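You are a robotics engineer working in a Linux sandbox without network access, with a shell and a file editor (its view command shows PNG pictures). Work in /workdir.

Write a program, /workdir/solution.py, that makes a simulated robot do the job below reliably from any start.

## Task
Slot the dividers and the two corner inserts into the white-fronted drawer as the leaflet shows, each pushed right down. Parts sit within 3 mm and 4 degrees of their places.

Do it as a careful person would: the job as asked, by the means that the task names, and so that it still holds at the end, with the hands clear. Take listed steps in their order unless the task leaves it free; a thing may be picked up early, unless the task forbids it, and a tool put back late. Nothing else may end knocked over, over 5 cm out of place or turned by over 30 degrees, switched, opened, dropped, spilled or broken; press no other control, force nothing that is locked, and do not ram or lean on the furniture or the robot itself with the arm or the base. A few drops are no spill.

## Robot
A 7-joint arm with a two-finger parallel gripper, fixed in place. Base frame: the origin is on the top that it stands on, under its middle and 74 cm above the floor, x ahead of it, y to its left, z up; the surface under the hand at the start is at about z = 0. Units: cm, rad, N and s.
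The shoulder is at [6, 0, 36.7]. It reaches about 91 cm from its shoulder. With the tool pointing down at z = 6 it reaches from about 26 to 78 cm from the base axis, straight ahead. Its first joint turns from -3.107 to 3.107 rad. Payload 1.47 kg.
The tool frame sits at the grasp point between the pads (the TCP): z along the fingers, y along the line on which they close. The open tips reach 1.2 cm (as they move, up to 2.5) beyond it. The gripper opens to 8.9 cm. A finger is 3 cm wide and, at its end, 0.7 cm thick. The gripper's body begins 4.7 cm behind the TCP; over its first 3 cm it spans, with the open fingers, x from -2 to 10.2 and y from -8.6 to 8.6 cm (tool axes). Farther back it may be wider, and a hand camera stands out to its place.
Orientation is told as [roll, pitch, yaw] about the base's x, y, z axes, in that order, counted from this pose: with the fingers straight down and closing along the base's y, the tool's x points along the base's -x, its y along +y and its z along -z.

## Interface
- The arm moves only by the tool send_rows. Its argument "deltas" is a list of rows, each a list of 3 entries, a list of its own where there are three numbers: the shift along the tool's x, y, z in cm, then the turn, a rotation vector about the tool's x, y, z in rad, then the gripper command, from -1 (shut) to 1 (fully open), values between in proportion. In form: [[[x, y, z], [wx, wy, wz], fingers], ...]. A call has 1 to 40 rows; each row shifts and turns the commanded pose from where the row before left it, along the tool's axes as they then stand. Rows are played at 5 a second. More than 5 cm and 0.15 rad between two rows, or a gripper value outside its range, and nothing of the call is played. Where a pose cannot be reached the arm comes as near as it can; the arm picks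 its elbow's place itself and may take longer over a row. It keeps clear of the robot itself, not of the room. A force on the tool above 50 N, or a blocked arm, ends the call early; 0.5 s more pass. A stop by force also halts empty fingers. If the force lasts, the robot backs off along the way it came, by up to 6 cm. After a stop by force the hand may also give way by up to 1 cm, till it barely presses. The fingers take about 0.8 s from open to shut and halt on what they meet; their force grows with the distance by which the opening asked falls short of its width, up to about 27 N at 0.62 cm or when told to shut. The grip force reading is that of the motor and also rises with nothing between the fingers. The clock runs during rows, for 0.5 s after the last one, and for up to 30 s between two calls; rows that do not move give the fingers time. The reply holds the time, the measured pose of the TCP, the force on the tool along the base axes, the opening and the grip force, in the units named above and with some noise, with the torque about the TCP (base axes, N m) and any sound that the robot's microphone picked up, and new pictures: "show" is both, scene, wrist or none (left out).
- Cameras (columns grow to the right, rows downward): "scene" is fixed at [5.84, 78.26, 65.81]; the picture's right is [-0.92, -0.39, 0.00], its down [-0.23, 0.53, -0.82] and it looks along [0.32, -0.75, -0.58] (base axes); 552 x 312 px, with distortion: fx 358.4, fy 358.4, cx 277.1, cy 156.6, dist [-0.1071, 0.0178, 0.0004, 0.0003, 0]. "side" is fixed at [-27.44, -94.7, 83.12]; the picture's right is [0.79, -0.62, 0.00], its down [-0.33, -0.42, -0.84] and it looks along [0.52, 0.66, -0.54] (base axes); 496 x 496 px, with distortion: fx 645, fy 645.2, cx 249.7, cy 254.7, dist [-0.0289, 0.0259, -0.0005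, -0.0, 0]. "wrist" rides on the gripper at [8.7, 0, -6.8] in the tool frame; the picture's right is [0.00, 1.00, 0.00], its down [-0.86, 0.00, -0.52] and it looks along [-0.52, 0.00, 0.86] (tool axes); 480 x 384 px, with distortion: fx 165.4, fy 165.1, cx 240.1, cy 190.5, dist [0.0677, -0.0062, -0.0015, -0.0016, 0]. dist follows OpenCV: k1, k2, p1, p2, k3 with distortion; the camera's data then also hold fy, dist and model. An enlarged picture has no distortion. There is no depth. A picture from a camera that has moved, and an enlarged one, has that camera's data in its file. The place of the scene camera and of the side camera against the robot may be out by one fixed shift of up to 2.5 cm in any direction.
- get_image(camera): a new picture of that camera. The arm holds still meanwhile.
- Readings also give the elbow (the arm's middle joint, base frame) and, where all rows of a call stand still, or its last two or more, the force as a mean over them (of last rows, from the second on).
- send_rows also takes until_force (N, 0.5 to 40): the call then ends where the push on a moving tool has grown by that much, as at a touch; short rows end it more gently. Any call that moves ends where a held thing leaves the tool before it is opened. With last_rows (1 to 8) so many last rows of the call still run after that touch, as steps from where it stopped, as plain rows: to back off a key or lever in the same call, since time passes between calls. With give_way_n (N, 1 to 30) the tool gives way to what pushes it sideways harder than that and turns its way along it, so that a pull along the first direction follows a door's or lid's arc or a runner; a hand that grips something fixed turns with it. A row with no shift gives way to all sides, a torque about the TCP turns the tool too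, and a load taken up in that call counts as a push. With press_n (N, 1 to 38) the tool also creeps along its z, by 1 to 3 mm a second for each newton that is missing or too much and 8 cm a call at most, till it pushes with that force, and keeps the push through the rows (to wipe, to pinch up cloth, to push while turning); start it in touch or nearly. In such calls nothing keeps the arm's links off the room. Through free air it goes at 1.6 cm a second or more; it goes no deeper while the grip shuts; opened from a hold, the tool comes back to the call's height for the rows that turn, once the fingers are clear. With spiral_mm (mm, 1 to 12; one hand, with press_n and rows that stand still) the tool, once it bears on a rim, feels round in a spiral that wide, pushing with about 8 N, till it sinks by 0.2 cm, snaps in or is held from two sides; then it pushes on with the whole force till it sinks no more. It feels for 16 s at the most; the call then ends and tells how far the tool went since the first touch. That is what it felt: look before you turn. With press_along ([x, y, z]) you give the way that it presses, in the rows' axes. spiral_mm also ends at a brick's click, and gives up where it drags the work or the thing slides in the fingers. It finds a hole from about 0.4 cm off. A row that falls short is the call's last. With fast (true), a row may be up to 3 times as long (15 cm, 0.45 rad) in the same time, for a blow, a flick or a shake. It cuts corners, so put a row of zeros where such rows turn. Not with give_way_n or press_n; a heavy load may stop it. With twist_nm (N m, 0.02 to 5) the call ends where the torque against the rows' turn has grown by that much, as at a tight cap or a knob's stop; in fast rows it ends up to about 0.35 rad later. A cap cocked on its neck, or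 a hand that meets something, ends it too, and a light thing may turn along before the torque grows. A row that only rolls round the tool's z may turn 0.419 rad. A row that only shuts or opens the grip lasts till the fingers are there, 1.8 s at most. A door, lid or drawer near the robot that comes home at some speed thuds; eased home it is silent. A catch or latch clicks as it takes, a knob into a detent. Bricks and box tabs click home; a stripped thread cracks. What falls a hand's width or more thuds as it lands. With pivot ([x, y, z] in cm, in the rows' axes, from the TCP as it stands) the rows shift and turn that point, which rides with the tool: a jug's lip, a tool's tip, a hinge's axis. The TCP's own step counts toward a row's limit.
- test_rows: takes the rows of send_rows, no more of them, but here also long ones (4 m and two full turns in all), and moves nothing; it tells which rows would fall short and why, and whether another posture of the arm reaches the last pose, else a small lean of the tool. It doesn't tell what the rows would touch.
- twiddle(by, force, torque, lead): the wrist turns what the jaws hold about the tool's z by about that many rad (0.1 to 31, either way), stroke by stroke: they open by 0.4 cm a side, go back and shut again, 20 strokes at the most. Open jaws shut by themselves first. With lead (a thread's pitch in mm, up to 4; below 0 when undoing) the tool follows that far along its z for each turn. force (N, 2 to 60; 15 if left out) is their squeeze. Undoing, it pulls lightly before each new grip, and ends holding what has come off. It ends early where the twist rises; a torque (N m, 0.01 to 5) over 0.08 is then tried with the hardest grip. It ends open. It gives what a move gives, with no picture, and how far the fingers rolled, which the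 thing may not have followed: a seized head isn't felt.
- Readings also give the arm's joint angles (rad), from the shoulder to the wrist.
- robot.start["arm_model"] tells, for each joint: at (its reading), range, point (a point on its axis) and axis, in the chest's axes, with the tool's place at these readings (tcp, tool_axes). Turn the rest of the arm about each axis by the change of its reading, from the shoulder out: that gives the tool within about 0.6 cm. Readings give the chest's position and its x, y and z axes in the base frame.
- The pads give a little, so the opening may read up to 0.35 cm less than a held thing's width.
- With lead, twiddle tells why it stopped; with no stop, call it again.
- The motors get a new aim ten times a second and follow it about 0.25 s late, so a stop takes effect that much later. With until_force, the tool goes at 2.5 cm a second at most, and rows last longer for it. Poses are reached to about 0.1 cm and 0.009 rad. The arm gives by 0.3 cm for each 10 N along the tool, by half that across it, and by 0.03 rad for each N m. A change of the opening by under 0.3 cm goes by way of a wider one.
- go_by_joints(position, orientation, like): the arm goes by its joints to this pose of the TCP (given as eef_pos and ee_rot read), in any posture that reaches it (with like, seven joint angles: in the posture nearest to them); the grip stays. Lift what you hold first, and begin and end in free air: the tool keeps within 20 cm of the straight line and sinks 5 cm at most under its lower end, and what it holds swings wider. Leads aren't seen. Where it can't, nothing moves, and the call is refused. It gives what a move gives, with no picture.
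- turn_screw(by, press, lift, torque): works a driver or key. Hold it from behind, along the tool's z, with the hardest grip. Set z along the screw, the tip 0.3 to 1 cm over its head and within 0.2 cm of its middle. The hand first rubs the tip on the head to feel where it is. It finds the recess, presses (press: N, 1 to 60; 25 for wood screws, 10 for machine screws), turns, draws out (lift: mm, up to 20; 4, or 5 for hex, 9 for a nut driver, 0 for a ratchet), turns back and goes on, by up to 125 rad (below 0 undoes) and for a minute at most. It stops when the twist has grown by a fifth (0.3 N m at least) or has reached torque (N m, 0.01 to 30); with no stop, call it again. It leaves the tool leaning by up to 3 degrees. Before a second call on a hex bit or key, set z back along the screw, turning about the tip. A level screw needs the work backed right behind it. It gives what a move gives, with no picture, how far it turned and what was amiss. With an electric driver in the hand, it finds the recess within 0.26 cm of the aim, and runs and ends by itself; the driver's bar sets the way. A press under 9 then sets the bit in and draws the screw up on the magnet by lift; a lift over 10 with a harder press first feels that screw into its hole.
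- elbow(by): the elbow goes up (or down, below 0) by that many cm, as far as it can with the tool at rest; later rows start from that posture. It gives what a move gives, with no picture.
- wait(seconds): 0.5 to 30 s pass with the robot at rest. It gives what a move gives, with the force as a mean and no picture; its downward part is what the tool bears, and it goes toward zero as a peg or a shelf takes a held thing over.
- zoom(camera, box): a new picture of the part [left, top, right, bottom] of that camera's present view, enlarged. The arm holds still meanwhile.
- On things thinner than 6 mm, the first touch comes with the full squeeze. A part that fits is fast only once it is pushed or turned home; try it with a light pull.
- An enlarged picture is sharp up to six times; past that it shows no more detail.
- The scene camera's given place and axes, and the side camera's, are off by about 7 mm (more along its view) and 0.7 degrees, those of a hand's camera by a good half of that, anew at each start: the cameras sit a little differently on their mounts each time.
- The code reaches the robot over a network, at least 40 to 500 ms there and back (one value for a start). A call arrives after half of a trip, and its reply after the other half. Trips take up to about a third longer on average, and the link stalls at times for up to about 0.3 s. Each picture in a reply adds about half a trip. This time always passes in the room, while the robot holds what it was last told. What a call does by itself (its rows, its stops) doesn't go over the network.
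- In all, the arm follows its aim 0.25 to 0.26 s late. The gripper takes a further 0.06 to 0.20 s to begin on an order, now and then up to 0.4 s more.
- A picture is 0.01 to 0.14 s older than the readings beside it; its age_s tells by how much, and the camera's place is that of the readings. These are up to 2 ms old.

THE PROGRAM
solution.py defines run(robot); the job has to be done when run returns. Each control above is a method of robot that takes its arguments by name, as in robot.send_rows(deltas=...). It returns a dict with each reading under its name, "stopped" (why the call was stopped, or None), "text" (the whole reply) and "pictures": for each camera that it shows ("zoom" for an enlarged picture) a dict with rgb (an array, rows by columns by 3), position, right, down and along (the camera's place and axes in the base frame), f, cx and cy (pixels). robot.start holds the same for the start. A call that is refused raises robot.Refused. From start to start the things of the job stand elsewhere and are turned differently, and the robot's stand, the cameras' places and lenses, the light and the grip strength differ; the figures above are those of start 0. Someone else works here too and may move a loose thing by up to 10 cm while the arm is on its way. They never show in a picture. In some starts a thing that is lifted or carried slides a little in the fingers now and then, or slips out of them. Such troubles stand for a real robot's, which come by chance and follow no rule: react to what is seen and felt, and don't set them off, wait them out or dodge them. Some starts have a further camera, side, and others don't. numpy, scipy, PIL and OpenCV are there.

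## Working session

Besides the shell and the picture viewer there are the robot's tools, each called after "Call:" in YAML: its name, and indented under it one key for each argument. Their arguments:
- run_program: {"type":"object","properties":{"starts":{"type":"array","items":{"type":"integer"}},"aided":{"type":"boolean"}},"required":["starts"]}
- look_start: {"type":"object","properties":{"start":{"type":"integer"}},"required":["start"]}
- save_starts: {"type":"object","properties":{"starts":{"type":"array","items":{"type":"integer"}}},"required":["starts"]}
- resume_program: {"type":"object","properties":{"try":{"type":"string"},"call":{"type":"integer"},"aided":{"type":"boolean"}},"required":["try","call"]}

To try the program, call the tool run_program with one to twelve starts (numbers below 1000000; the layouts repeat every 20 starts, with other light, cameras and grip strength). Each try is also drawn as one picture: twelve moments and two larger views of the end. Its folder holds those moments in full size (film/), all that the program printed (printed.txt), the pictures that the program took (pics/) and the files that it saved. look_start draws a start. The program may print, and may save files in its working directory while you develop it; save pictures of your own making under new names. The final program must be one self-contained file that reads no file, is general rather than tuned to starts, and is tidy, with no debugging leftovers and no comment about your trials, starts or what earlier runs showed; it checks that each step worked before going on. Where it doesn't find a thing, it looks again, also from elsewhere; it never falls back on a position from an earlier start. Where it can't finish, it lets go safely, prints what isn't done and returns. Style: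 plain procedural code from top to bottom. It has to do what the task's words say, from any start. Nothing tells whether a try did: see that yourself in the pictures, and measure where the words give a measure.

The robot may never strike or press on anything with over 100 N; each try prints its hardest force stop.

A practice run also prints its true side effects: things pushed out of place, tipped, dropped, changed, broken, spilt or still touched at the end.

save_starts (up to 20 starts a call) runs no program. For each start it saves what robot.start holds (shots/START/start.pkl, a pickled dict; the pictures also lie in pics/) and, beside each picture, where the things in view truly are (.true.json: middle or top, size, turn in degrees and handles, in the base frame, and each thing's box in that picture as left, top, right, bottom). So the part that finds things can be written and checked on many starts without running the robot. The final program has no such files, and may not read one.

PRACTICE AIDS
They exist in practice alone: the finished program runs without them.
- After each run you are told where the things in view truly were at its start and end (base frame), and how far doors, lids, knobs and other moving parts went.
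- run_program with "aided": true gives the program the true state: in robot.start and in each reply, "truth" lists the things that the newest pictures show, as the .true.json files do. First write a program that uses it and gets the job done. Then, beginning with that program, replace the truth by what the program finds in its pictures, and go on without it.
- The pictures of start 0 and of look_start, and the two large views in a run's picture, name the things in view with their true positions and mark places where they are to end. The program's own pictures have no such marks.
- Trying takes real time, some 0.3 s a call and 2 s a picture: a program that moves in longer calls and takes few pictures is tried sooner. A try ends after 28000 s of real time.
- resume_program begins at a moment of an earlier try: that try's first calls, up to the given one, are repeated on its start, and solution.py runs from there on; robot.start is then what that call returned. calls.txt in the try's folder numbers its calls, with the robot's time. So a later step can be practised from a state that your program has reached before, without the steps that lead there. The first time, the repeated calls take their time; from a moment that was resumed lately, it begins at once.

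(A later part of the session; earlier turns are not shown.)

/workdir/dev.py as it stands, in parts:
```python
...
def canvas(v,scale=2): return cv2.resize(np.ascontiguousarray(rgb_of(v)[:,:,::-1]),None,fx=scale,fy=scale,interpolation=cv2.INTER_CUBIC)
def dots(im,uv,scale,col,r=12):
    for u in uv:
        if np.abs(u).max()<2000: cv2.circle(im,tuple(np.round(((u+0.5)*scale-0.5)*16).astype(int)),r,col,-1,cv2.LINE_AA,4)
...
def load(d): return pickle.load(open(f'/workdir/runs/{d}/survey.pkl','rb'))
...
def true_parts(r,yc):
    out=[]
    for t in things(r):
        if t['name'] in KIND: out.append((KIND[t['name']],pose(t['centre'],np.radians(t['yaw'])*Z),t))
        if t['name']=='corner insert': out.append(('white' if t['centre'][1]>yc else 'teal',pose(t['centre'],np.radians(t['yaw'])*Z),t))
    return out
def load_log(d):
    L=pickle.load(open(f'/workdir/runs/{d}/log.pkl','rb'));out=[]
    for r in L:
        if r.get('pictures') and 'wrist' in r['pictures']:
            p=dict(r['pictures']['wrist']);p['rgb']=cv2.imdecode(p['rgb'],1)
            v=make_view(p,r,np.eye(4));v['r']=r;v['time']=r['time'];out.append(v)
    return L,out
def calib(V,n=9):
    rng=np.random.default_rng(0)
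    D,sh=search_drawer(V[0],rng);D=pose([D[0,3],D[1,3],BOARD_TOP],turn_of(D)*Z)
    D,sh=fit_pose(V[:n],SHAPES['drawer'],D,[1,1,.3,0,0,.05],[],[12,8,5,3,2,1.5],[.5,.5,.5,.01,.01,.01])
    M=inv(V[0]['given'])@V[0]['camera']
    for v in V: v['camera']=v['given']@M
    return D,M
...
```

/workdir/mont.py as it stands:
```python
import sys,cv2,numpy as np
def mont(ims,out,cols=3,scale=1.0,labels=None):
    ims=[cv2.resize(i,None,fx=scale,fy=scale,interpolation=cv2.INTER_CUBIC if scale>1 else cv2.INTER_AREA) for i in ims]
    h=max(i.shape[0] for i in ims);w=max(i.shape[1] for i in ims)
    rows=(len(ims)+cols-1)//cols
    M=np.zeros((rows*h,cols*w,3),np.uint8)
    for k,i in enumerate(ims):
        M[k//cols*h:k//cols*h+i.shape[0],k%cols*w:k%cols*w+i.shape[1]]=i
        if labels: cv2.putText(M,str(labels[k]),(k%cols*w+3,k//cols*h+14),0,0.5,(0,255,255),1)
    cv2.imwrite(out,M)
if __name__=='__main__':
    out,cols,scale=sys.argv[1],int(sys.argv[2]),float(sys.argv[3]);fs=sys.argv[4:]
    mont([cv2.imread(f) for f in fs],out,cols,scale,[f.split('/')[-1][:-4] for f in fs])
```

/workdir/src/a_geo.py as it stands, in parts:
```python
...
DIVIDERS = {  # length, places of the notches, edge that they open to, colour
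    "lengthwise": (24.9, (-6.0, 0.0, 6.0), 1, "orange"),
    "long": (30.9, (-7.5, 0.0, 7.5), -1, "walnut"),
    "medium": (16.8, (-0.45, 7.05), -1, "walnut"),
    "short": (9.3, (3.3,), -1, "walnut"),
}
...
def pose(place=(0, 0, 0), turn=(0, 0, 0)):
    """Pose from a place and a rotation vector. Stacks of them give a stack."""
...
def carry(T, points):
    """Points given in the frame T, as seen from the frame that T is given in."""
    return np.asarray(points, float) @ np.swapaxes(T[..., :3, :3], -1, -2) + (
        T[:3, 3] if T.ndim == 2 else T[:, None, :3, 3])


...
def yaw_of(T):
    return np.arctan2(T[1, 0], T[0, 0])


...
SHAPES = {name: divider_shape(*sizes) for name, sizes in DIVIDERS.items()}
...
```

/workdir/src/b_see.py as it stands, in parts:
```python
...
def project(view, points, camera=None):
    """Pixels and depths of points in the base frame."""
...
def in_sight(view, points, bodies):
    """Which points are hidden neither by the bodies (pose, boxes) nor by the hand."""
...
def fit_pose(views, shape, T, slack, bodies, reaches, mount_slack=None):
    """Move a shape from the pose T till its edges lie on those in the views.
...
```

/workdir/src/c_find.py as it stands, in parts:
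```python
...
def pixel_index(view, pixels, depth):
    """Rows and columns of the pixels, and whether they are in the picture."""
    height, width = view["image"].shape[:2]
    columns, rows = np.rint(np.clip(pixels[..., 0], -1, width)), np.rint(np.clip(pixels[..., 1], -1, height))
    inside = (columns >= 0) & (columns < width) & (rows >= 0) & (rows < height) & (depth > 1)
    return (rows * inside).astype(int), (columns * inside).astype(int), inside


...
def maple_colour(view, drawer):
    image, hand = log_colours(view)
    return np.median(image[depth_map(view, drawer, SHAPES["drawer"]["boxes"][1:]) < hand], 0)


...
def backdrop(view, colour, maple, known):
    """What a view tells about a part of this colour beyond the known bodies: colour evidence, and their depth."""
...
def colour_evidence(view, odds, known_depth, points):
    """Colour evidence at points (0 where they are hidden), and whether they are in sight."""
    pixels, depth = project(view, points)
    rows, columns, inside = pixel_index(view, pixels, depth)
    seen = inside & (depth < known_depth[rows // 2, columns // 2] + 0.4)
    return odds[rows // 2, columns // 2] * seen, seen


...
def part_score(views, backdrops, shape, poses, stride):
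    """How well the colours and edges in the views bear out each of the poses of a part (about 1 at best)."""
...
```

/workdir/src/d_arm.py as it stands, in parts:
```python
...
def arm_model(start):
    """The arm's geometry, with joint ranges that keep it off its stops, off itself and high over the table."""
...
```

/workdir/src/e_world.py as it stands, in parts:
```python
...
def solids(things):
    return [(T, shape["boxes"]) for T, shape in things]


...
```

```bash
cd /workdir && cat > t22.py <<'E'
from dev import *
import re
rows=[]
for d in sorted(glob.glob('runs/015_start*')):
    L=pickle.load(open(d+'/log.pkl','rb'))
    for r in L:
        if r['call']=='note' and 'refused' in r['text']:
            a=re.findall(r'\[([^\]]*)\]',r['text']);rows.append((0,np.array(a[1].split(),float)))
        if r['call']=='go_by_joints': rows.append((1,np.array(r['joint angles'])))
s=pickle.load(open('shots/0/start.pkl','rb'));arm=arm_model(s)
def joints(arm,angles):
    T=np.tile(arm['chest'],(len(angles),1,1));out=[]
    for axis,point,turns in zip(arm['axis'],arm['point'],(angles-arm['at']).T):
        out.append(carry(T,[point])[:,0]);T=T@pose(point,np.outer(turns,axis))@pose(-point)
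    return np.stack(out,1)
ok=np.array([r[0] for r in rows]);Q=np.array([r[1] for r in rows]);J=joints(arm,Q)
print(len(ok),ok.sum())
for q,j in zip(Q[ok==0],J[ok==0]): print(q.round(2),'elbow',j[3].round(0),'j3',j[2].round(0),'wrist',j[5].round(0))
im=np.full((600,600,3),255,np.uint8)
for o,j in sorted(zip(ok,J),key=lambda t:-t[0]):
    cv2.circle(im,(int(300-j[3,1]*8),int(300-j[3,0]*8)),3,(0,160,0) if o else (0,0,255),-1)
cv2.imwrite('v/a.png',im)
E
python3 t22.py
```

```text
1295 1269
[-0.38 -0.96  1.35  2.77  1.12  0.78  0.05] elbow [-14.  13.  54.] j3 [-16.   9.  54.] wrist [18. 21. 41.]
[ 2.4   1.02 -1.49  2.5   1.27  0.64  0.02] elbow [-9. 21. 52.] j3 [-12.  17.  52.] wrist [22. 28. 38.]
[-1.97 -0.9   1.23  2.86  1.39  1.07 -1.82] elbow [19. 18. 56.] j3 [15. 21. 55.] wrist [ 23. -13.  42.]
[-0.4  -0.97  0.66  2.67  0.44  0.93  0.37] elbow [-13.  11.  57.] j3 [-16.   9.  53.] wrist [22. 12. 56.]
[-0.98 -0.99  1.14  2.54  0.68  1.19  0.4 ] elbow [-3. 22. 55.] j3 [-8. 20. 53.] wrist [31. 14. 51.]
[-1.07 -0.88  1.22  2.86  1.12  0.92 -0.8 ] elbow [ 0. 21. 57.] j3 [-5. 20. 55.] wrist [27.  5. 42.]
[-0.69 -0.96  1.67  2.42  1.13  0.77  0.21] elbow [-9. 19. 53.] j3 [-13.  15.  54.] wrist [20. 32. 39.]
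[-0.55 -1.06  1.44  2.82  1.36  0.83 -0.25] elbow [-13.  18.  52.] j3 [-16.  13.  51.] wrist [20. 19. 39.]
[-0.39 -0.95  1.36  2.76  1.11  0.77  0.05] elbow [-14.  14.  55.] j3 [-16.   9.  54.] wrist [18. 22. 41.]
[-0.7  -0.99  1.42  2.83  1.38  0.78 -0.44] elbow [-9. 19. 53.] j3 [-13.  16.  53.] wrist [23. 16. 39.]
[-1.57 -0.91  1.5   2.85  1.27  0.54 -1.17] elbow [11. 23. 55.] j3 [ 6. 23. 55.] wrist [28. -2. 37.]
[-1.33 -0.9   1.18  2.85  1.34  1.33 -1.18] elbow [ 6. 22. 56.] j3 [ 1. 22. 55.] wrist [28. -1. 43.]
[-1.56 -1.06  1.51  2.85  1.35  0.68 -1.19] elbow [11. 25. 51.] j3 [ 6. 26. 51.] wrist [28. -2. 37.]
[-1.3  -0.9   1.17  2.86  1.34  1.32 -1.16] elbow [ 5. 22. 57.] j3 [-0. 22. 55.] wrist [27. -1. 43.]
[ 2.71  0.99 -1.57  2.6   1.16  0.79  0.24] elbow [-14.  15.  53.] j3 [-16.  10.  53.] wrist [15. 28. 39.]
[ 2.43  1.01 -1.49  2.52  1.27  0.63  0.02] elbow [-10.  20.  52.] j3 [-13.  16.  52.] wrist [22. 28. 38.]
[-1.77 -1.01  1.22  2.92  1.44  1.11 -1.69] elbow [16. 22. 54.] j3 [11. 24. 52.] wrist [24. -9. 41.]
[ 2.46  1.01 -1.5   2.54  1.27  0.63  0.02] elbow [-10.  20.  52.] j3 [-13.  16.  52.] wrist [21. 28. 38.]
[-0.39 -0.95  1.36  2.76  1.11  0.77  0.06] elbow [-14.  14.  55.] j3 [-16.   9.  54.] wrist [18. 22. 41.]
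[-1.05 -1.12  1.38  2.8   1.23  1.21 -0.69] elbow [-2. 25. 50.] j3 [-7. 23. 49.] wrist [28. 10. 41.]
[ 2.22  1.05 -1.74  2.76  1.21  1.15 -0.5 ] elbow [-5. 23. 52.] j3 [-9. 20. 51.] wrist [27. 14. 41.]
[-1.56 -0.91  1.5   2.85  1.26  0.54 -1.16] elbow [11. 23. 55.] j3 [ 6. 23. 55.] wrist [28. -2. 37.]
[-1.33 -0.9   1.18  2.85  1.34  1.32 -1.17] elbow [ 6. 22. 56.] j3 [ 1. 22. 55.] wrist [28. -1. 43.]
[-0.46 -1.07  1.49  2.74  1.3   0.84 -0.02] elbow [-15.  16.  51.] j3 [-17.  11.  51.] wrist [18. 23. 39.]
[ 2.75  0.99 -1.6   2.65  1.18  0.78  0.22] elbow [-15.  14.  53.] j3 [-17.   9.  53.] wrist [15. 27. 39.]
[ 2.08  1.18 -1.91  2.51  1.08  1.44 -0.46] elbow [-3. 25. 49.] j3 [-7. 24. 48.] wrist [31. 16. 49.]
```

View /workdir/v/a.png

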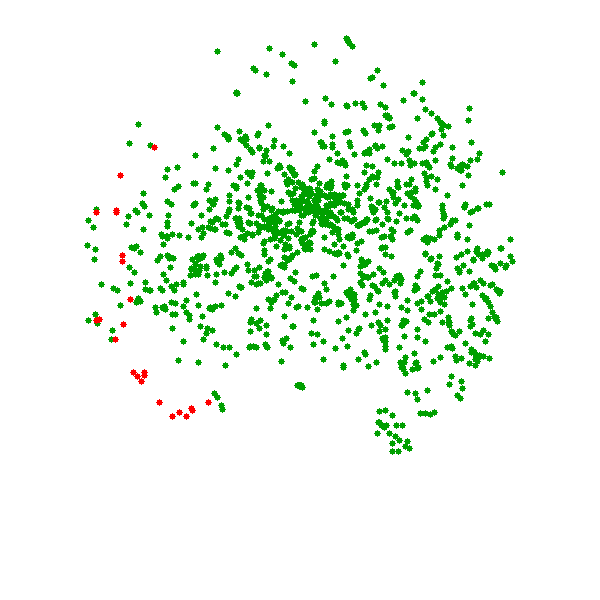

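```bash
cd /workdir && for f in runs/007_start0/pics/*zoom*.json; do cat $f | head -c 400; echo; done | head -8; python3 - <<'E'
from PIL import Image;import glob
for f in sorted(glob.glob('/workdir/runs/007_start0/pics/*zoom*.png'))[:8]: print(f,Image.open(f).size)
E
grep zoom runs/007_start0/calls.txt | head -8; grep -h zoom runs/*/calls.txt | grep wrist | head
```

```text
{"position": [39.72, -10.04, 34.93], "right": [0.001, -1.0, 0.001], "down": [-0.9788, -0.0012, -0.2047], "along": [0.2047, -0.0008, -0.9788], "f": 341.5, "cx": 239.3, "cy": 373.6, "age_s": 0.096}
/workdir/runs/007_start0/pics/005_zoom.png (480, 384)
4 8.4 s zoom
```

```bash
cd /workdir && python3 - <<'E'
from dev import *
L=pickle.load(open('runs/015_start22/log.pkl','rb'))
for r in L:
    if 'time' in r and 270<r['time']<296 and 'joint angles' in r: print(r['call'],r['time'],r['eef_pos'],r['ee_rot'],r['joint angles'],r.get('elbow'),r['stopped'])
    if r['call']=='note' and 'hover' in r['text']: print(r['text'])
E
cat > t23.py <<'E'
# score statistics for true and absent parts, per single view
from dev import *
import sys
res=[]
for d in sorted(glob.glob('runs/015_start*')):
    L,V=load_log(os.path.basename(d));D,M=calib(V);maple=maple_colour(V[0],D);yc=D[1,3]
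    homes=true_parts(V[0]['r'],yc)
    for v in V[9:]:
        if v['opening']<7 and v['r']['finger_force']>15: continue
        tp=true_parts(v['r'],yc)
        for kind,T,t in homes:
            if abs(T[1,3]-v['tool'][1,3])>12 or abs(T[0,3]-v['tool'][0,3])>8: continue
            T=pose(T[:3,3]-[0,0,0.05*(kind not in('teal','white'))],yaw_of(T)*Z)
            here=[x for x in tp if x[0]==kind and np.linalg.norm(x[1][:3,3]-T[:3,3])<0.5]
            kn=[(D,SHAPES['drawer'])]+[(x[1],SHAPES[x[0]]) for x in tp if np.linalg.norm(x[1][:3,3]-T[:3,3])>0.5 and x[2]['tilt']<3]
            sh=SHAPES[kind]
            F,share=fit_pose([v],sh,T,[0.5,0.5,0,0,0,0.05],solids(kn),[6,4,3,2])
            b=backdrop(v,sh['colour'],maple,kn)
            sc=part_score([v],[b],sh,F[None],1)[0]
            c=colour_evidence(v,*b,carry(F,sh['body']))
            res.append((d[-2:],kind,bool(here),abs(T[1,3]-v['tool'][1,3]),share,sc,c[0].sum()/(c[1].sum()+1),c[1].mean()))
pickle.dump(res,open('sc.pkl','wb'))
for col in ('lengthwise',('long','medium','short'),('teal','white')):
  for here in (True,False):
    for lo,hi in ((0,2),(2,7),(7,12)):
        a=np.array([r[4:] for r in res if r[1] in col and r[2]==here and lo<=r[3]<hi])
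        if len(a): print(col,here,lo,hi,len(a),'share',np.percentile(a[:,0],[0,10,50,90,100]).round(2),'score',np.percentile(a[:,1],[0,10,50,90,100]).round(2),'col',np.percentile(a[:,2],[0,10,50,90,100]).round(2))
E
time python3 t23.py
```

```text
  hover 0.11 0.0 0.0 104.4
  hover 0.09 0.0 0.0 146.7
  hover 0.1 0.0 0.0 187.5
  hover 0.1 0.0 90.0 233.3
send_rows 271.1 [29.89, -16.92, 17.48] [-0.003, 0.302, 3.139] [-2.505, -0.309, 1.421, 2.672, -2.07, -0.661, 1.152] [15.55, 0.46, 65.1] None
get_image 271.1 [29.89, -16.92, 17.48] [-0.003, 0.302, 3.139] [-2.505, -0.309, 1.421, 2.672, -2.07, -0.661, 1.152] [15.55, 0.46, 65.1] None
go_by_joints 275.6 [34.79, -31.46, 19.73] [0.539, 0.246, -3.061] [-2.421, -0.368, 1.426, 2.681, -1.232, -0.264, 0.391] [16.98, 2.65, 64.44] None
go_by_joints 277.2 [29.24, -39.07, 22.4] [0.696, -0.045, 3.047] [-2.388, -0.478, 1.459, 2.644, -0.576, 0.093, -0.185] [18.93, 4.98, 62.99] None
go_by_joints 278.7 [23.78, -35.49, 20.21] [0.436, -0.227, 2.953] [-2.327, -0.541, 1.471, 2.634, 0.138, 0.463, -0.826] [19.92, 7.25, 62.14] None
go_by_joints 280.4 [28.65, -25.95, 16.02] [0.0, -0.004, -3.136] [-2.264, -0.588, 1.494, 2.625, 0.885, 0.792, -1.501] [20.03, 8.84, 61.22] None
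send_rows 282.6 [28.64, -25.98, 15.97] [-0.002, -0.004, -3.138] [-2.267, -0.585, 1.497, 2.625, 0.885, 0.791, -1.501] [20.32, 8.96, 61.27] None
  hover 0.2 0.0 -90.0 282.6
get_image 282.6 [28.64, -25.98, 15.97] [-0.002, -0.004, -3.138] [-2.267, -0.585, 1.497, 2.625, 0.885, 0.791, -1.501] [20.32, 8.96, 61.27] None
send_rows 285.1 [28.69, -25.94, 10.2] [-0.002, -0.004, -3.138] [-2.594, -0.548, 1.901, 2.613, 1.04, 0.607, -1.597] [22.63, 4.57, 60.8] None
send_rows 287.7 [28.58, -25.95, 5.66] [-0.002, -0.004, -3.138] [-2.803, -0.653, 2.159, 2.559, 1.265, 0.559, -1.754] [26.49, 2.69, 58.19] None
send_rows 289.4 [28.58, -25.95, 5.66] [-0.002, -0.002, -3.138] [-2.803, -0.653, 2.159, 2.559, 1.265, 0.559, -1.754] [26.49, 2.69, 58.19] None
send_rows 290.4 [28.58, -25.96, 7.21] [-0.002, -0.004, -3.138] [-2.74, -0.613, 2.08, 2.581, 1.19, 0.571, -1.703] [25.2, 3.23, 59.19] None
send_rows 293.5 [31.09, -11.7, 14.86] [0.002, 0.002, 2.468] [-1.515, -0.646, 1.276, 2.855, 0.972, 0.77, -0.445] [9.91, 16.64, 60.93] None
send_rows 294.3 [31.09, -11.78, 16.04] [0.002, 0.002, 2.47] [-1.478, -0.688, 1.213, 2.85, 0.941, 0.826, -0.433] [9.36, 17.74, 60.1] None
  hover 0.43 -180.0 90.0 483.5
  hover 0.41 0.0 90.0 531.3
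  hover 0.2 0.0 -90.0 572.8
  hover 0.1 0.0 90.0 615.7
  hover 0.09 88.0 90.0 657.7
  hover 0.07 0.0 -90.0 714.7
lengthwise True 0 2 56 share [0.5  0.57 0.81 0.83 0.89] score [-0.27 -0.26  0.09  0.36  0.45] col [-1.36 -1.32 -0.25  0.42  0.69]
lengthwise True 2 7 60 share [0.51 0.6  0.66 0.75 0.8 ] score [0.26 0.32 0.36 0.46 0.54] col [-0.04  0.35  0.49  0.89  0.96]
lengthwise True 7 12 77 share [0.51 0.56 0.61 0.67 0.73] score [0.34 0.38 0.46 0.5  0.52] col [0.33 0.66 0.93 0.98 0.98]
lengthwise False 0 2 23 share [0.28 0.32 0.36 0.55 0.58] score [-0.32 -0.31 -0.26 -0.23 -0.21] col [-1.48 -1.48 -1.48 -1.41 -1.34]
lengthwise False 2 7 100 share [0.21 0.27 0.38 0.49 0.55] score [-0.45 -0.37 -0.31 -0.26 -0.05] col [-1.48 -1.48 -1.48 -1.45 -0.7 ]
lengthwise False 7 12 48 share [0.11 0.2  0.27 0.37 0.62] score [-0.51 -0.48 -0.38 -0.27  0.01] col [-1.48 -1.48 -1.47 -1.35  0.  ]
('long', 'medium', 'short') True 0 2 107 share [0.48 0.6  0.69 0.8  0.83] score [-0.3  -0.23 -0.08  0.15  0.34] col [-1.18 -1.02 -0.62  0.13  0.67]
('long', 'medium', 'short') True 2 7 96 share [0.39 0.55 0.68 0.76 0.83] score [-0.1   0.01  0.17  0.35  0.46] col [-0.91 -0.55  0.02  0.5   0.89]
('long', 'medium', 'short') True 7 12 127 share [0.5  0.54 0.6  0.68 0.76] score [-0.02  0.19  0.34  0.43  0.51] col [-0.55  0.19  0.64  0.84  0.92]
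('long', 'medium', 'short') False 0 2 30 share [0.3  0.35 0.44 0.56 0.67] score [-0.25 -0.21 -0.05  0.11  0.17] col [-1.19 -1.14 -0.79 -0.24 -0.17]
('long', 'medium', 'short') False 2 7 124 share [0.18 0.27 0.4  0.55 0.79] score [-0.43 -0.36 -0.22 -0.06  0.08] col [-1.42 -1.32 -1.11 -0.74 -0.35]
('long', 'medium', 'short') False 7 12 58 share [0.13 0.2  0.25 0.35 0.43] score [-0.47 -0.45 -0.31 -0.2  -0.11] col [-1.45 -1.42 -1.21 -0.79 -0.55]
('teal', 'white') True 0 2 33 share [0.47 0.58 0.78 0.87 0.88] score [0.42 0.47 0.57 0.59 0.6 ] col [0.76 0.85 0.96 0.96 0.96]
('teal', 'white') True 2 7 23 share [0.53 0.57 0.74 0.82 0.88] score [0.38 0.51 0.59 0.61 0.62] col [0.66 0.79 0.94 0.96 0.96]
('teal', 'white') True 7 12 59 share [0.43 0.57 0.72 0.84 0.88] score [0.37 0.48 0.57 0.61 0.63] col [0.25 0.72 0.92 0.96 0.96]
('teal', 'white') False 0 2 6 share [0.25 0.27 0.36 0.47 0.54] score [-0.45 -0.44 -0.38  0.07  0.09] col [-1.44 -1.44 -1.33  0.01  0.16]
('teal', 'white') False 2 7 7 share [0.24 0.24 0.34 0.7  0.84] score [-0.4  -0.37 -0.31  0.16  0.25] col [-1.29 -1.25 -1.19  0.03  0.07]
('teal', 'white') False 7 12 7 share [0.09 0.13 0.25 0.5  0.86] score [-0.43 -0.42 -0.4  -0.08  0.26] col [-1.44 -1.44 -1.31 -0.78  0.  ]
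real	8m14.085s
user	7m56.494s
sys	0m2.327s
```

```bash
cd /workdir && cat > t24.py <<'E'
from dev import *
out={}
for d in sorted(glob.glob('runs/015_start*')+glob.glob('runs/011_start*')):
    try: L,V=load_log(os.path.basename(d))
    except Exception as e: print(d,e);continue
    D,M=calib(V);maple=maple_colour(V[0],D);yc=D[1,3]
    pickle.dump((D,M,maple),open(d+'/cal.pkl','wb'))
    T={}
    for v in V[:30]:
        if v['r']['finger_force']>15: continue
        tp=true_parts(v['r'],yc);bodies=[(D,SHAPES['drawer']['boxes'])]+[(x[1],SHAPES[x[0]]['boxes']) for x in tp]
        im=np.log(cv2.GaussianBlur(v['image'],(0,0),0.5)+16)-maple
        def add(name,P):
            uv,z=project(v,P);r,c,ins=pixel_index(v,uv,z);ok=ins&in_sight(v,P,bodies)&(z<24)
            p=im[r[ok],c[ok]];T.setdefault(name,[]).append(np.stack([p.mean(1),p[:,0]-p[:,1],p[:,1]-p[:,2]],1))
        for kind,P,t in tp:
            if t['tilt']>1 or kind in('teal','white') or abs(t['centre'][2]-3.7)>0.1: continue
            P=pose(P[:3,3]-[0,0.05,0.05],yaw_of(P)*Z);sh=SHAPES[kind];a=sh['half'][0]
            xs=np.array([x for x in np.arange(-a+1,a-1,0.7) if min(abs(x-np.array(DIVIDERS[kind][1])))>0.9])
            add(sh['colour']+' top',carry(P,np.stack([xs,0*xs,0*xs+2.76],1)))
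            e=v['camera'][1,3]-P[1,3]
            if abs(e)>6:
                for z in (-0.8,0.5,1.6): add(sh['colour']+' side',carry(P,np.stack([xs,0*xs+0.31*np.sign(e),0*xs+z],1)))
        xs=np.arange(22,48,1.0)
        for y in (-19,19,-25.4,25.4,-36,36): add('board',np.stack([xs,0*xs+yc+y,0*xs+0.95],1))
    out[d]={k:np.vstack(x) for k,x in T.items()}
    print(d[5:],' | '.join('%s %s'%(k,np.median(out[d][k],0).round(2)) for k in ('orange top','orange side','walnut top','walnut side','board') if k in out[d]),flush=True)
pickle.dump(out,open('col3.pkl','wb'))
for k in ('orange top','orange side','walnut top','walnut side','board'):
    a=np.vstack([o[k] for o in out.values() if k in o]);print(k,len(a),np.percentile(a,[5,25,50,75,95],axis=0).round(3).tolist())
E
time python3 t24.py
```

```text
011_start0 orange top [nan nan nan] | orange side [-0.47  0.21  0.15] | walnut top [nan nan nan] | walnut side [-0.85  0.12 -0.04] | board [-0.49  0.07 -0.04]
011_start10 orange top [nan nan nan] | orange side [-0.5   0.27  0.22] | walnut top [nan nan nan] | walnut side [-0.96  0.13 -0.05] | board [-0.42  0.08 -0.03]
011_start14 orange top [nan nan nan] | orange side [-0.61  0.21  0.14] | walnut top [nan nan nan] | walnut side [-0.97  0.11 -0.05] | board [-0.45  0.05 -0.04]
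011_start15 orange top [nan nan nan] | orange side [-0.65  0.25  0.18] | walnut top [nan nan nan] | walnut side [-1.1   0.13 -0.05] | board [-0.56  0.08 -0.02]
011_start17 orange top [nan nan nan] | orange side [-0.54  0.2   0.15] | walnut top [nan nan nan] | walnut side [-0.92  0.1  -0.05] | board [-0.46  0.05 -0.03]
011_start18 orange top [nan nan nan] | orange side [-0.65  0.21  0.15] | walnut top [nan nan nan] | walnut side [-0.78  0.13 -0.02] | board [-0.27  0.05 -0.03]
011_start5 orange top [nan nan nan] | orange side [-0.59  0.3   0.22] | walnut top [nan nan nan] | walnut side [-0.95  0.18 -0.  ] | board [-0.4   0.11 -0.02]
011_start9 orange top [nan nan nan] | orange side [-0.5   0.24  0.2 ] | walnut top [nan nan nan] | walnut side [-0.94  0.15 -0.01] | board [-0.51  0.08 -0.01]
015_start21 orange top [nan nan nan] | orange side [-0.42  0.22  0.16] | walnut top [nan nan nan] | walnut side [-1.01  0.1  -0.05] | board [-0.42  0.05 -0.03]
015_start22 orange top [nan nan nan] | orange side [-0.63  0.24  0.2 ] | walnut top [nan nan nan] | walnut side [-1.06  0.14 -0.  ] | board [-0.46  0.06 -0.02]
015_start23 orange top [nan nan nan] | orange side [-0.57  0.24  0.19] | walnut top [nan nan nan] | walnut side [-1.13  0.14 -0.01] | board [-0.48  0.09 -0.01]
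015_start24 orange top [nan nan nan] | orange side [-0.6   0.2   0.14] | walnut top [nan nan nan] | walnut side [-1.14  0.1  -0.05] | board [-0.52  0.05 -0.04]
015_start25 orange top [nan nan nan] | orange side [-0.39  0.2   0.15] | walnut top [nan nan nan] | walnut side [-1.06  0.09 -0.06] | board [-0.38  0.04 -0.03]
015_start26 orange top [nan nan nan] | orange side [-0.51  0.21  0.15] | walnut top [nan nan nan] | walnut side [-0.98  0.11 -0.06] | board [-0.41  0.06 -0.04]
015_start27 orange top [nan nan nan] | orange side [-0.64  0.21  0.13] | walnut top [nan nan nan] | walnut side [-0.93  0.1  -0.07] | board [-0.2   0.06 -0.02]
015_start28 orange top [nan nan nan] | orange side [-0.48  0.19  0.13] | walnut top [nan nan nan] | walnut side [-0.96  0.09 -0.05] | board [-0.36  0.04 -0.03]
015_start29 orange top [nan nan nan] | orange side [-0.62  0.23  0.16] | walnut top [nan nan nan] | walnut side [-1.13  0.14 -0.03] | board [-0.5   0.07 -0.03]
015_start30 orange top [nan nan nan] | orange side [-0.62  0.22  0.14] | walnut top [nan nan nan] | walnut side [-0.91  0.12 -0.04] | board [-0.2   0.06 -0.04]
015_start31 orange top [nan nan nan] | orange side [-0.55  0.22  0.17] | walnut top [nan nan nan] | walnut side [-1.09  0.08 -0.09] | board [-0.43  0.05 -0.03]
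015_start32 orange top [nan nan nan] | orange side [-0.51  0.25  0.2 ] | walnut top [nan nan nan] | walnut side [-1.2   0.14 -0.04] | board [-0.51  0.1   0.  ]
numpy/_core/fromnumeric.py:3860: RuntimeWarning: Mean of empty slice.
  return _methods._mean(a, axis=axis, dtype=dtype,
numpy/_core/_methods.py:136: RuntimeWarning: invalid value encountered in divide
  ret = um.true_divide(
Traceback (most recent call last):
  File "/workdir/t24.py", line 30, in <module>
    a=np.vstack([o[k] for o in out.values() if k in o]);print(k,len(a),np.percentile(a,[5,25,50,75,95],axis=0).round(3).tolist())
                                                                       ~~~~~~~~~~~~~^^^^^^^^^^^^^^^^^^^^^^^^^^
IndexError: index -1 is out of bounds for axis 0 with size 0

real	3m58.066s
user	4m5.440s
sys	0m1.777s
```

```bash
cd /workdir && cat >> dev.py <<'E'
def load_cal(d):
    L,V=load_log(d);f=f'/workdir/runs/{d}/cal.pkl'
    if not os.path.exists(f):
        D,M=calib(V);pickle.dump((D,M,maple_colour(V[0],D)),open(f,'wb'))
    D,M,maple=pickle.load(open(f,'rb'))
    for v in V: v['camera']=v['given']@M
    return L,V,D,maple
E
sed -i 's/try: L,V=load_log(os.path.basename(d))/try: L,V,D,maple=load_cal(os.path.basename(d))/; s/    D,M=calib(V);maple=maple_colour(V\[0\],D);yc=D\[1,3\]/    yc=D[1,3]/; /pickle.dump((D,M,maple)/d; s/0\*xs+2.76/0*xs+2.83/' t24.py && time python3 t24.py 2>&1 | cut -c1-200
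```

```text
011_start0 orange top [-0.04  0.13  0.1 ] | orange side [-0.47  0.21  0.15] | walnut top [-0.4   0.07 -0.08] | walnut side [-0.85  0.12 -0.04] | board [-0.49  0.07 -0.04]
011_start10 orange top [0.09 0.06 0.09] | orange side [-0.5   0.27  0.22] | walnut top [-0.63  0.1  -0.06] | walnut side [-0.96  0.13 -0.05] | board [-0.42  0.08 -0.03]
011_start14 orange top [-0.16  0.13  0.09] | orange side [-0.61  0.21  0.14] | walnut top [-0.48  0.07 -0.06] | walnut side [-0.97  0.11 -0.05] | board [-0.45  0.05 -0.04]
011_start15 orange top [-0.13  0.12  0.08] | orange side [-0.65  0.25  0.18] | walnut top [-0.55  0.08 -0.07] | walnut side [-1.1   0.13 -0.05] | board [-0.56  0.08 -0.02]
011_start17 orange top [-0.07  0.11  0.1 ] | orange side [-0.54  0.2   0.15] | walnut top [-0.48  0.08 -0.06] | walnut side [-0.92  0.1  -0.05] | board [-0.46  0.05 -0.03]
011_start18 orange top [0.03 0.13 0.11] | orange side [-0.65  0.21  0.15] | walnut top [-0.46  0.1  -0.03] | walnut side [-0.78  0.13 -0.02] | board [-0.27  0.05 -0.03]
011_start5 orange top [-0.09  0.09  0.1 ] | orange side [-0.59  0.3   0.22] | walnut top [-0.51  0.15 -0.04] | walnut side [-0.95  0.18 -0.  ] | board [-0.4   0.11 -0.02]
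011_start9 orange top [-0.17  0.13  0.12] | orange side [-0.5   0.24  0.2 ] | walnut top [-0.47  0.08 -0.07] | walnut side [-0.94  0.15 -0.01] | board [-0.51  0.08 -0.01]
015_start21 orange top [0.07 0.09 0.09] | orange side [-0.42  0.22  0.16] | walnut top [-0.42  0.06 -0.08] | walnut side [-1.01  0.1  -0.05] | board [-0.42  0.05 -0.03]
015_start22 orange top [-0.11  0.12  0.11] | orange side [-0.63  0.24  0.2 ] | walnut top [-0.57  0.08 -0.04] | walnut side [-1.06  0.14 -0.  ] | board [-0.46  0.06 -0.02]
015_start23 orange top [-0.21  0.14  0.11] | orange side [-0.57  0.24  0.19] | walnut top [-0.5   0.1  -0.06] | walnut side [-1.13  0.14 -0.01] | board [-0.48  0.09 -0.01]
015_start24 orange top [-0.04  0.11  0.1 ] | orange side [-0.6   0.2   0.14] | walnut top [-0.66  0.08 -0.05] | walnut side [-1.14  0.1  -0.05] | board [-0.52  0.05 -0.04]
015_start25 orange top [0.02 0.12 0.1 ] | orange side [-0.39  0.2   0.15] | walnut top [-0.45  0.06 -0.07] | walnut side [-1.06  0.09 -0.06] | board [-0.38  0.04 -0.03]
015_start26 orange top [-0.09  0.12  0.1 ] | orange side [-0.51  0.21  0.15] | walnut top [-0.46  0.07 -0.07] | walnut side [-0.98  0.11 -0.06] | board [-0.41  0.06 -0.04]
015_start27 orange top [-0.06  0.12  0.11] | orange side [-0.64  0.21  0.13] | walnut top [-0.57  0.1  -0.05] | walnut side [-0.93  0.1  -0.07] | board [-0.2   0.06 -0.02]
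015_start28 orange top [0.03 0.11 0.09] | orange side [-0.48  0.19  0.13] | walnut top [-0.46  0.07 -0.06] | walnut side [-0.96  0.09 -0.05] | board [-0.36  0.04 -0.03]
015_start29 orange top [-0.13  0.12  0.1 ] | orange side [-0.62  0.23  0.16] | walnut top [-0.55  0.09 -0.05] | walnut side [-1.13  0.14 -0.03] | board [-0.5   0.07 -0.03]
015_start30 orange top [0.09 0.05 0.09] | orange side [-0.62  0.22  0.14] | walnut top [-0.44  0.09 -0.06] | walnut side [-0.91  0.12 -0.04] | board [-0.2   0.06 -0.04]
015_start31 orange top [-0.06  0.12  0.1 ] | orange side [-0.55  0.22  0.17] | walnut top [-0.5   0.07 -0.05] | walnut side [-1.09  0.08 -0.09] | board [-0.43  0.05 -0.03]
015_start32 orange top [-0.12  0.11  0.12] | orange side [-0.51  0.25  0.2 ] | walnut top [-0.44  0.09 -0.06] | walnut side [-1.2   0.14 -0.04] | board [-0.51  0.1   0.  ]
orange top 8098 [[-0.227, 0.029, 0.061], [-0.124, 0.087, 0.083], [-0.044, 0.113, 0.099], [0.049, 0.129, 0.116], [0.136, 0.153, 0.143]]
orange side 7435 [[-0.834, 0.179, 0.089], [-0.666, 0.204, 0.134], [-0.567, 0.222, 0.159], [-0.467, 0.242, 0.189], [-0.33, 0.271, 0.224]]
walnut top 9712 [[-0.717, 0.04, -0.105], [-0.573, 0.062, -0.079], [-0.486, 0.078, -0.06], [-0.415, 0.097, -0.041], [-0.317, 0.132, -0.014]]
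walnut side 7015 [[-1.292, 0.056, -0.106], [-1.13, 0.09, -0.073], [-1.03, 0.112, -0.045], [-0.918, 0.136, -0.013], [-0.778, 0.174, 0.023]]
board 7333 [[-0.768, 0.029, -0.061], [-0.539, 0.046, -0.041], [-0.433, 0.061, -0.028], [-0.32, 0.08, -0.012], [-0.138, 0.113, 0.017]]
real	1m52.297s
user	1m47.660s
sys	0m1.342s
```

```bash
cd /workdir && cat t15.py; cat t21.py; python3 - <<'E'
import pickle
d=pickle.load(open('d011.pkl','rb'))
print(type(d),len(d));x=d[0] if isinstance(d,list) else list(d.values())[0]
print(type(x),[ (k,type(v)) for k,v in x.items()] if isinstance(x,dict) else [type(v) for v in x])
E
cat runs/011_start0/printed.txt | head -30; cat mont.py
```

```text
from dev import *
data=pickle.load(open('d011.pkl','rb'));ims=[]
cases=[(9,16,'medium',[30.6,-20.1,2.2]),(9,24,'short',[56.3,-22.7,.3]),(14,17,'long',[33.8,-26.6,3.4]),(18,17,'long',[33.7,-27.1,3.5]),(17,36,'white',[39.7,24.3,4.5])]
for s,i,kind,c in cases:
    d=data[s];V=d['V'][i:i+4];D=d['D']
    for v in V+d['V'][:1]: v['image']=v['image'].astype(np.float32)
    tp={}
    for v in V:
        for k,T,t in true_parts(dict(truth=v['truth']),D[1,3]):
            if t['tilt']<3: tp[tuple(t['centre'])]=(T,SHAPES[k])
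    known=[(D,SHAPES['drawer'])]+list(tp.values())
    if i==24: known.append((prev,SHAPES['medium']))
    for seed in range(3):
        job=dict(drawer=D,rng=np.random.default_rng(seed),maple=maple_colour(d['V'][0],D));t0=time.time();shape=SHAPES[kind]
        T,sc=search_part(job,V,shape,known,False)
        T2,sh=fit_pose(V,shape,T,[.5,.5,.5,.1,.05,.05],[(a,b['boxes']) for a,b in known],[4,3,2])
        print(s,kind,round(sc,2),(T[:3,3]-c).round(2),(T2[:3,3]-c).round(2),ypr(T2).round(1),round(sh,2),round(time.time()-t0,1))
    prev=T2
    for v in V[:3]:
        im=canvas(v,2);draw(im,v,shape,T2,[(a,b['boxes']) for a,b in known]);u=project(v,T2[:3,3])[0]*2;x0=int(np.clip(u[0]-200,0,560));y0=int(np.clip(u[1]-200,0,368));ims.append(im[y0:y0+400,x0:x0+400])
mont(ims,'v/a.png',5,1)
from dev import *
L,V=load_log(sys.argv[1]);D,M=calib(V);maple=maple_colour(V[0],D);ims=[]
for i in map(int,sys.argv[3:]):
    v=V[i];o=colour_odds(v,maple)[sys.argv[2]]
    ims+=[canvas(v,1),cv2.resize(cv2.applyColorMap(((o+1.5)/2.5*255).astype(np.uint8),cv2.COLORMAP_JET),None,fx=2,fy=2,interpolation=0)]
mont(ims,'v/a.png',4,0.9)
<class 'dict'> 8
<class 'dict'> [('D', <class 'numpy.ndarray'>), ('M', <class 'numpy.ndarray'>), ('P', <class 'list'>), ('V', <class 'list'>)]
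import sys,cv2,numpy as np
def mont(ims,out,cols=3,scale=1.0,labels=None):
    ims=[cv2.resize(i,None,fx=scale,fy=scale,interpolation=cv2.INTER_CUBIC if scale>1 else cv2.INTER_AREA) for i in ims]
    h=max(i.shape[0] for i in ims);w=max(i.shape[1] for i in ims)
    rows=(len(ims)+cols-1)//cols
    M=np.zeros((rows*h,cols*w,3),np.uint8)
    for k,i in enumerate(ims):
        M[k//cols*h:k//cols*h+i.shape[0],k%cols*w:k%cols*w+i.shape[1]]=i
        if labels: cv2.putText(M,str(labels[k]),(k%cols*w+3,k//cols*h+14),0,0.5,(0,255,255),1)
    cv2.imwrite(out,M)
if __name__=='__main__':
    out,cols,scale=sys.argv[1],int(sys.argv[2]),float(sys.argv[3]);fs=sys.argv[4:]
    mont([cv2.imread(f) for f in fs],out,cols,scale,[f.split('/')[-1][:-4] for f in fs])
```

```bash
cd /workdir && cat > t25.py <<'E'
from dev import *
ims=[]
for d in ('015_start32','015_start24','015_start27'):
    L,V,D,maple=load_cal(d)
    print(d,D[:3,3])
    for i in (7,8):
        v=V[i];im=canvas(v,2)
        for y,z,col in ((45,6,(255,0,255)),(45,0,(0,255,0)),(47,4,(0,255,255))):
            P=carry(D,np.linspace([-25,y,z],[25,y,z],60));dots(im,project(v,P)[0],2,col,14)
        ims.append(im[:600,:640])
mont(ims,'v/a.png',3,0.8)
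E
python3 t25.py
```

```text
015_start32 [34.268 -2.968  0.942]
015_start24 [34.365 -3.019  0.926]
015_start27 [34.313 -8.081  0.952]
```

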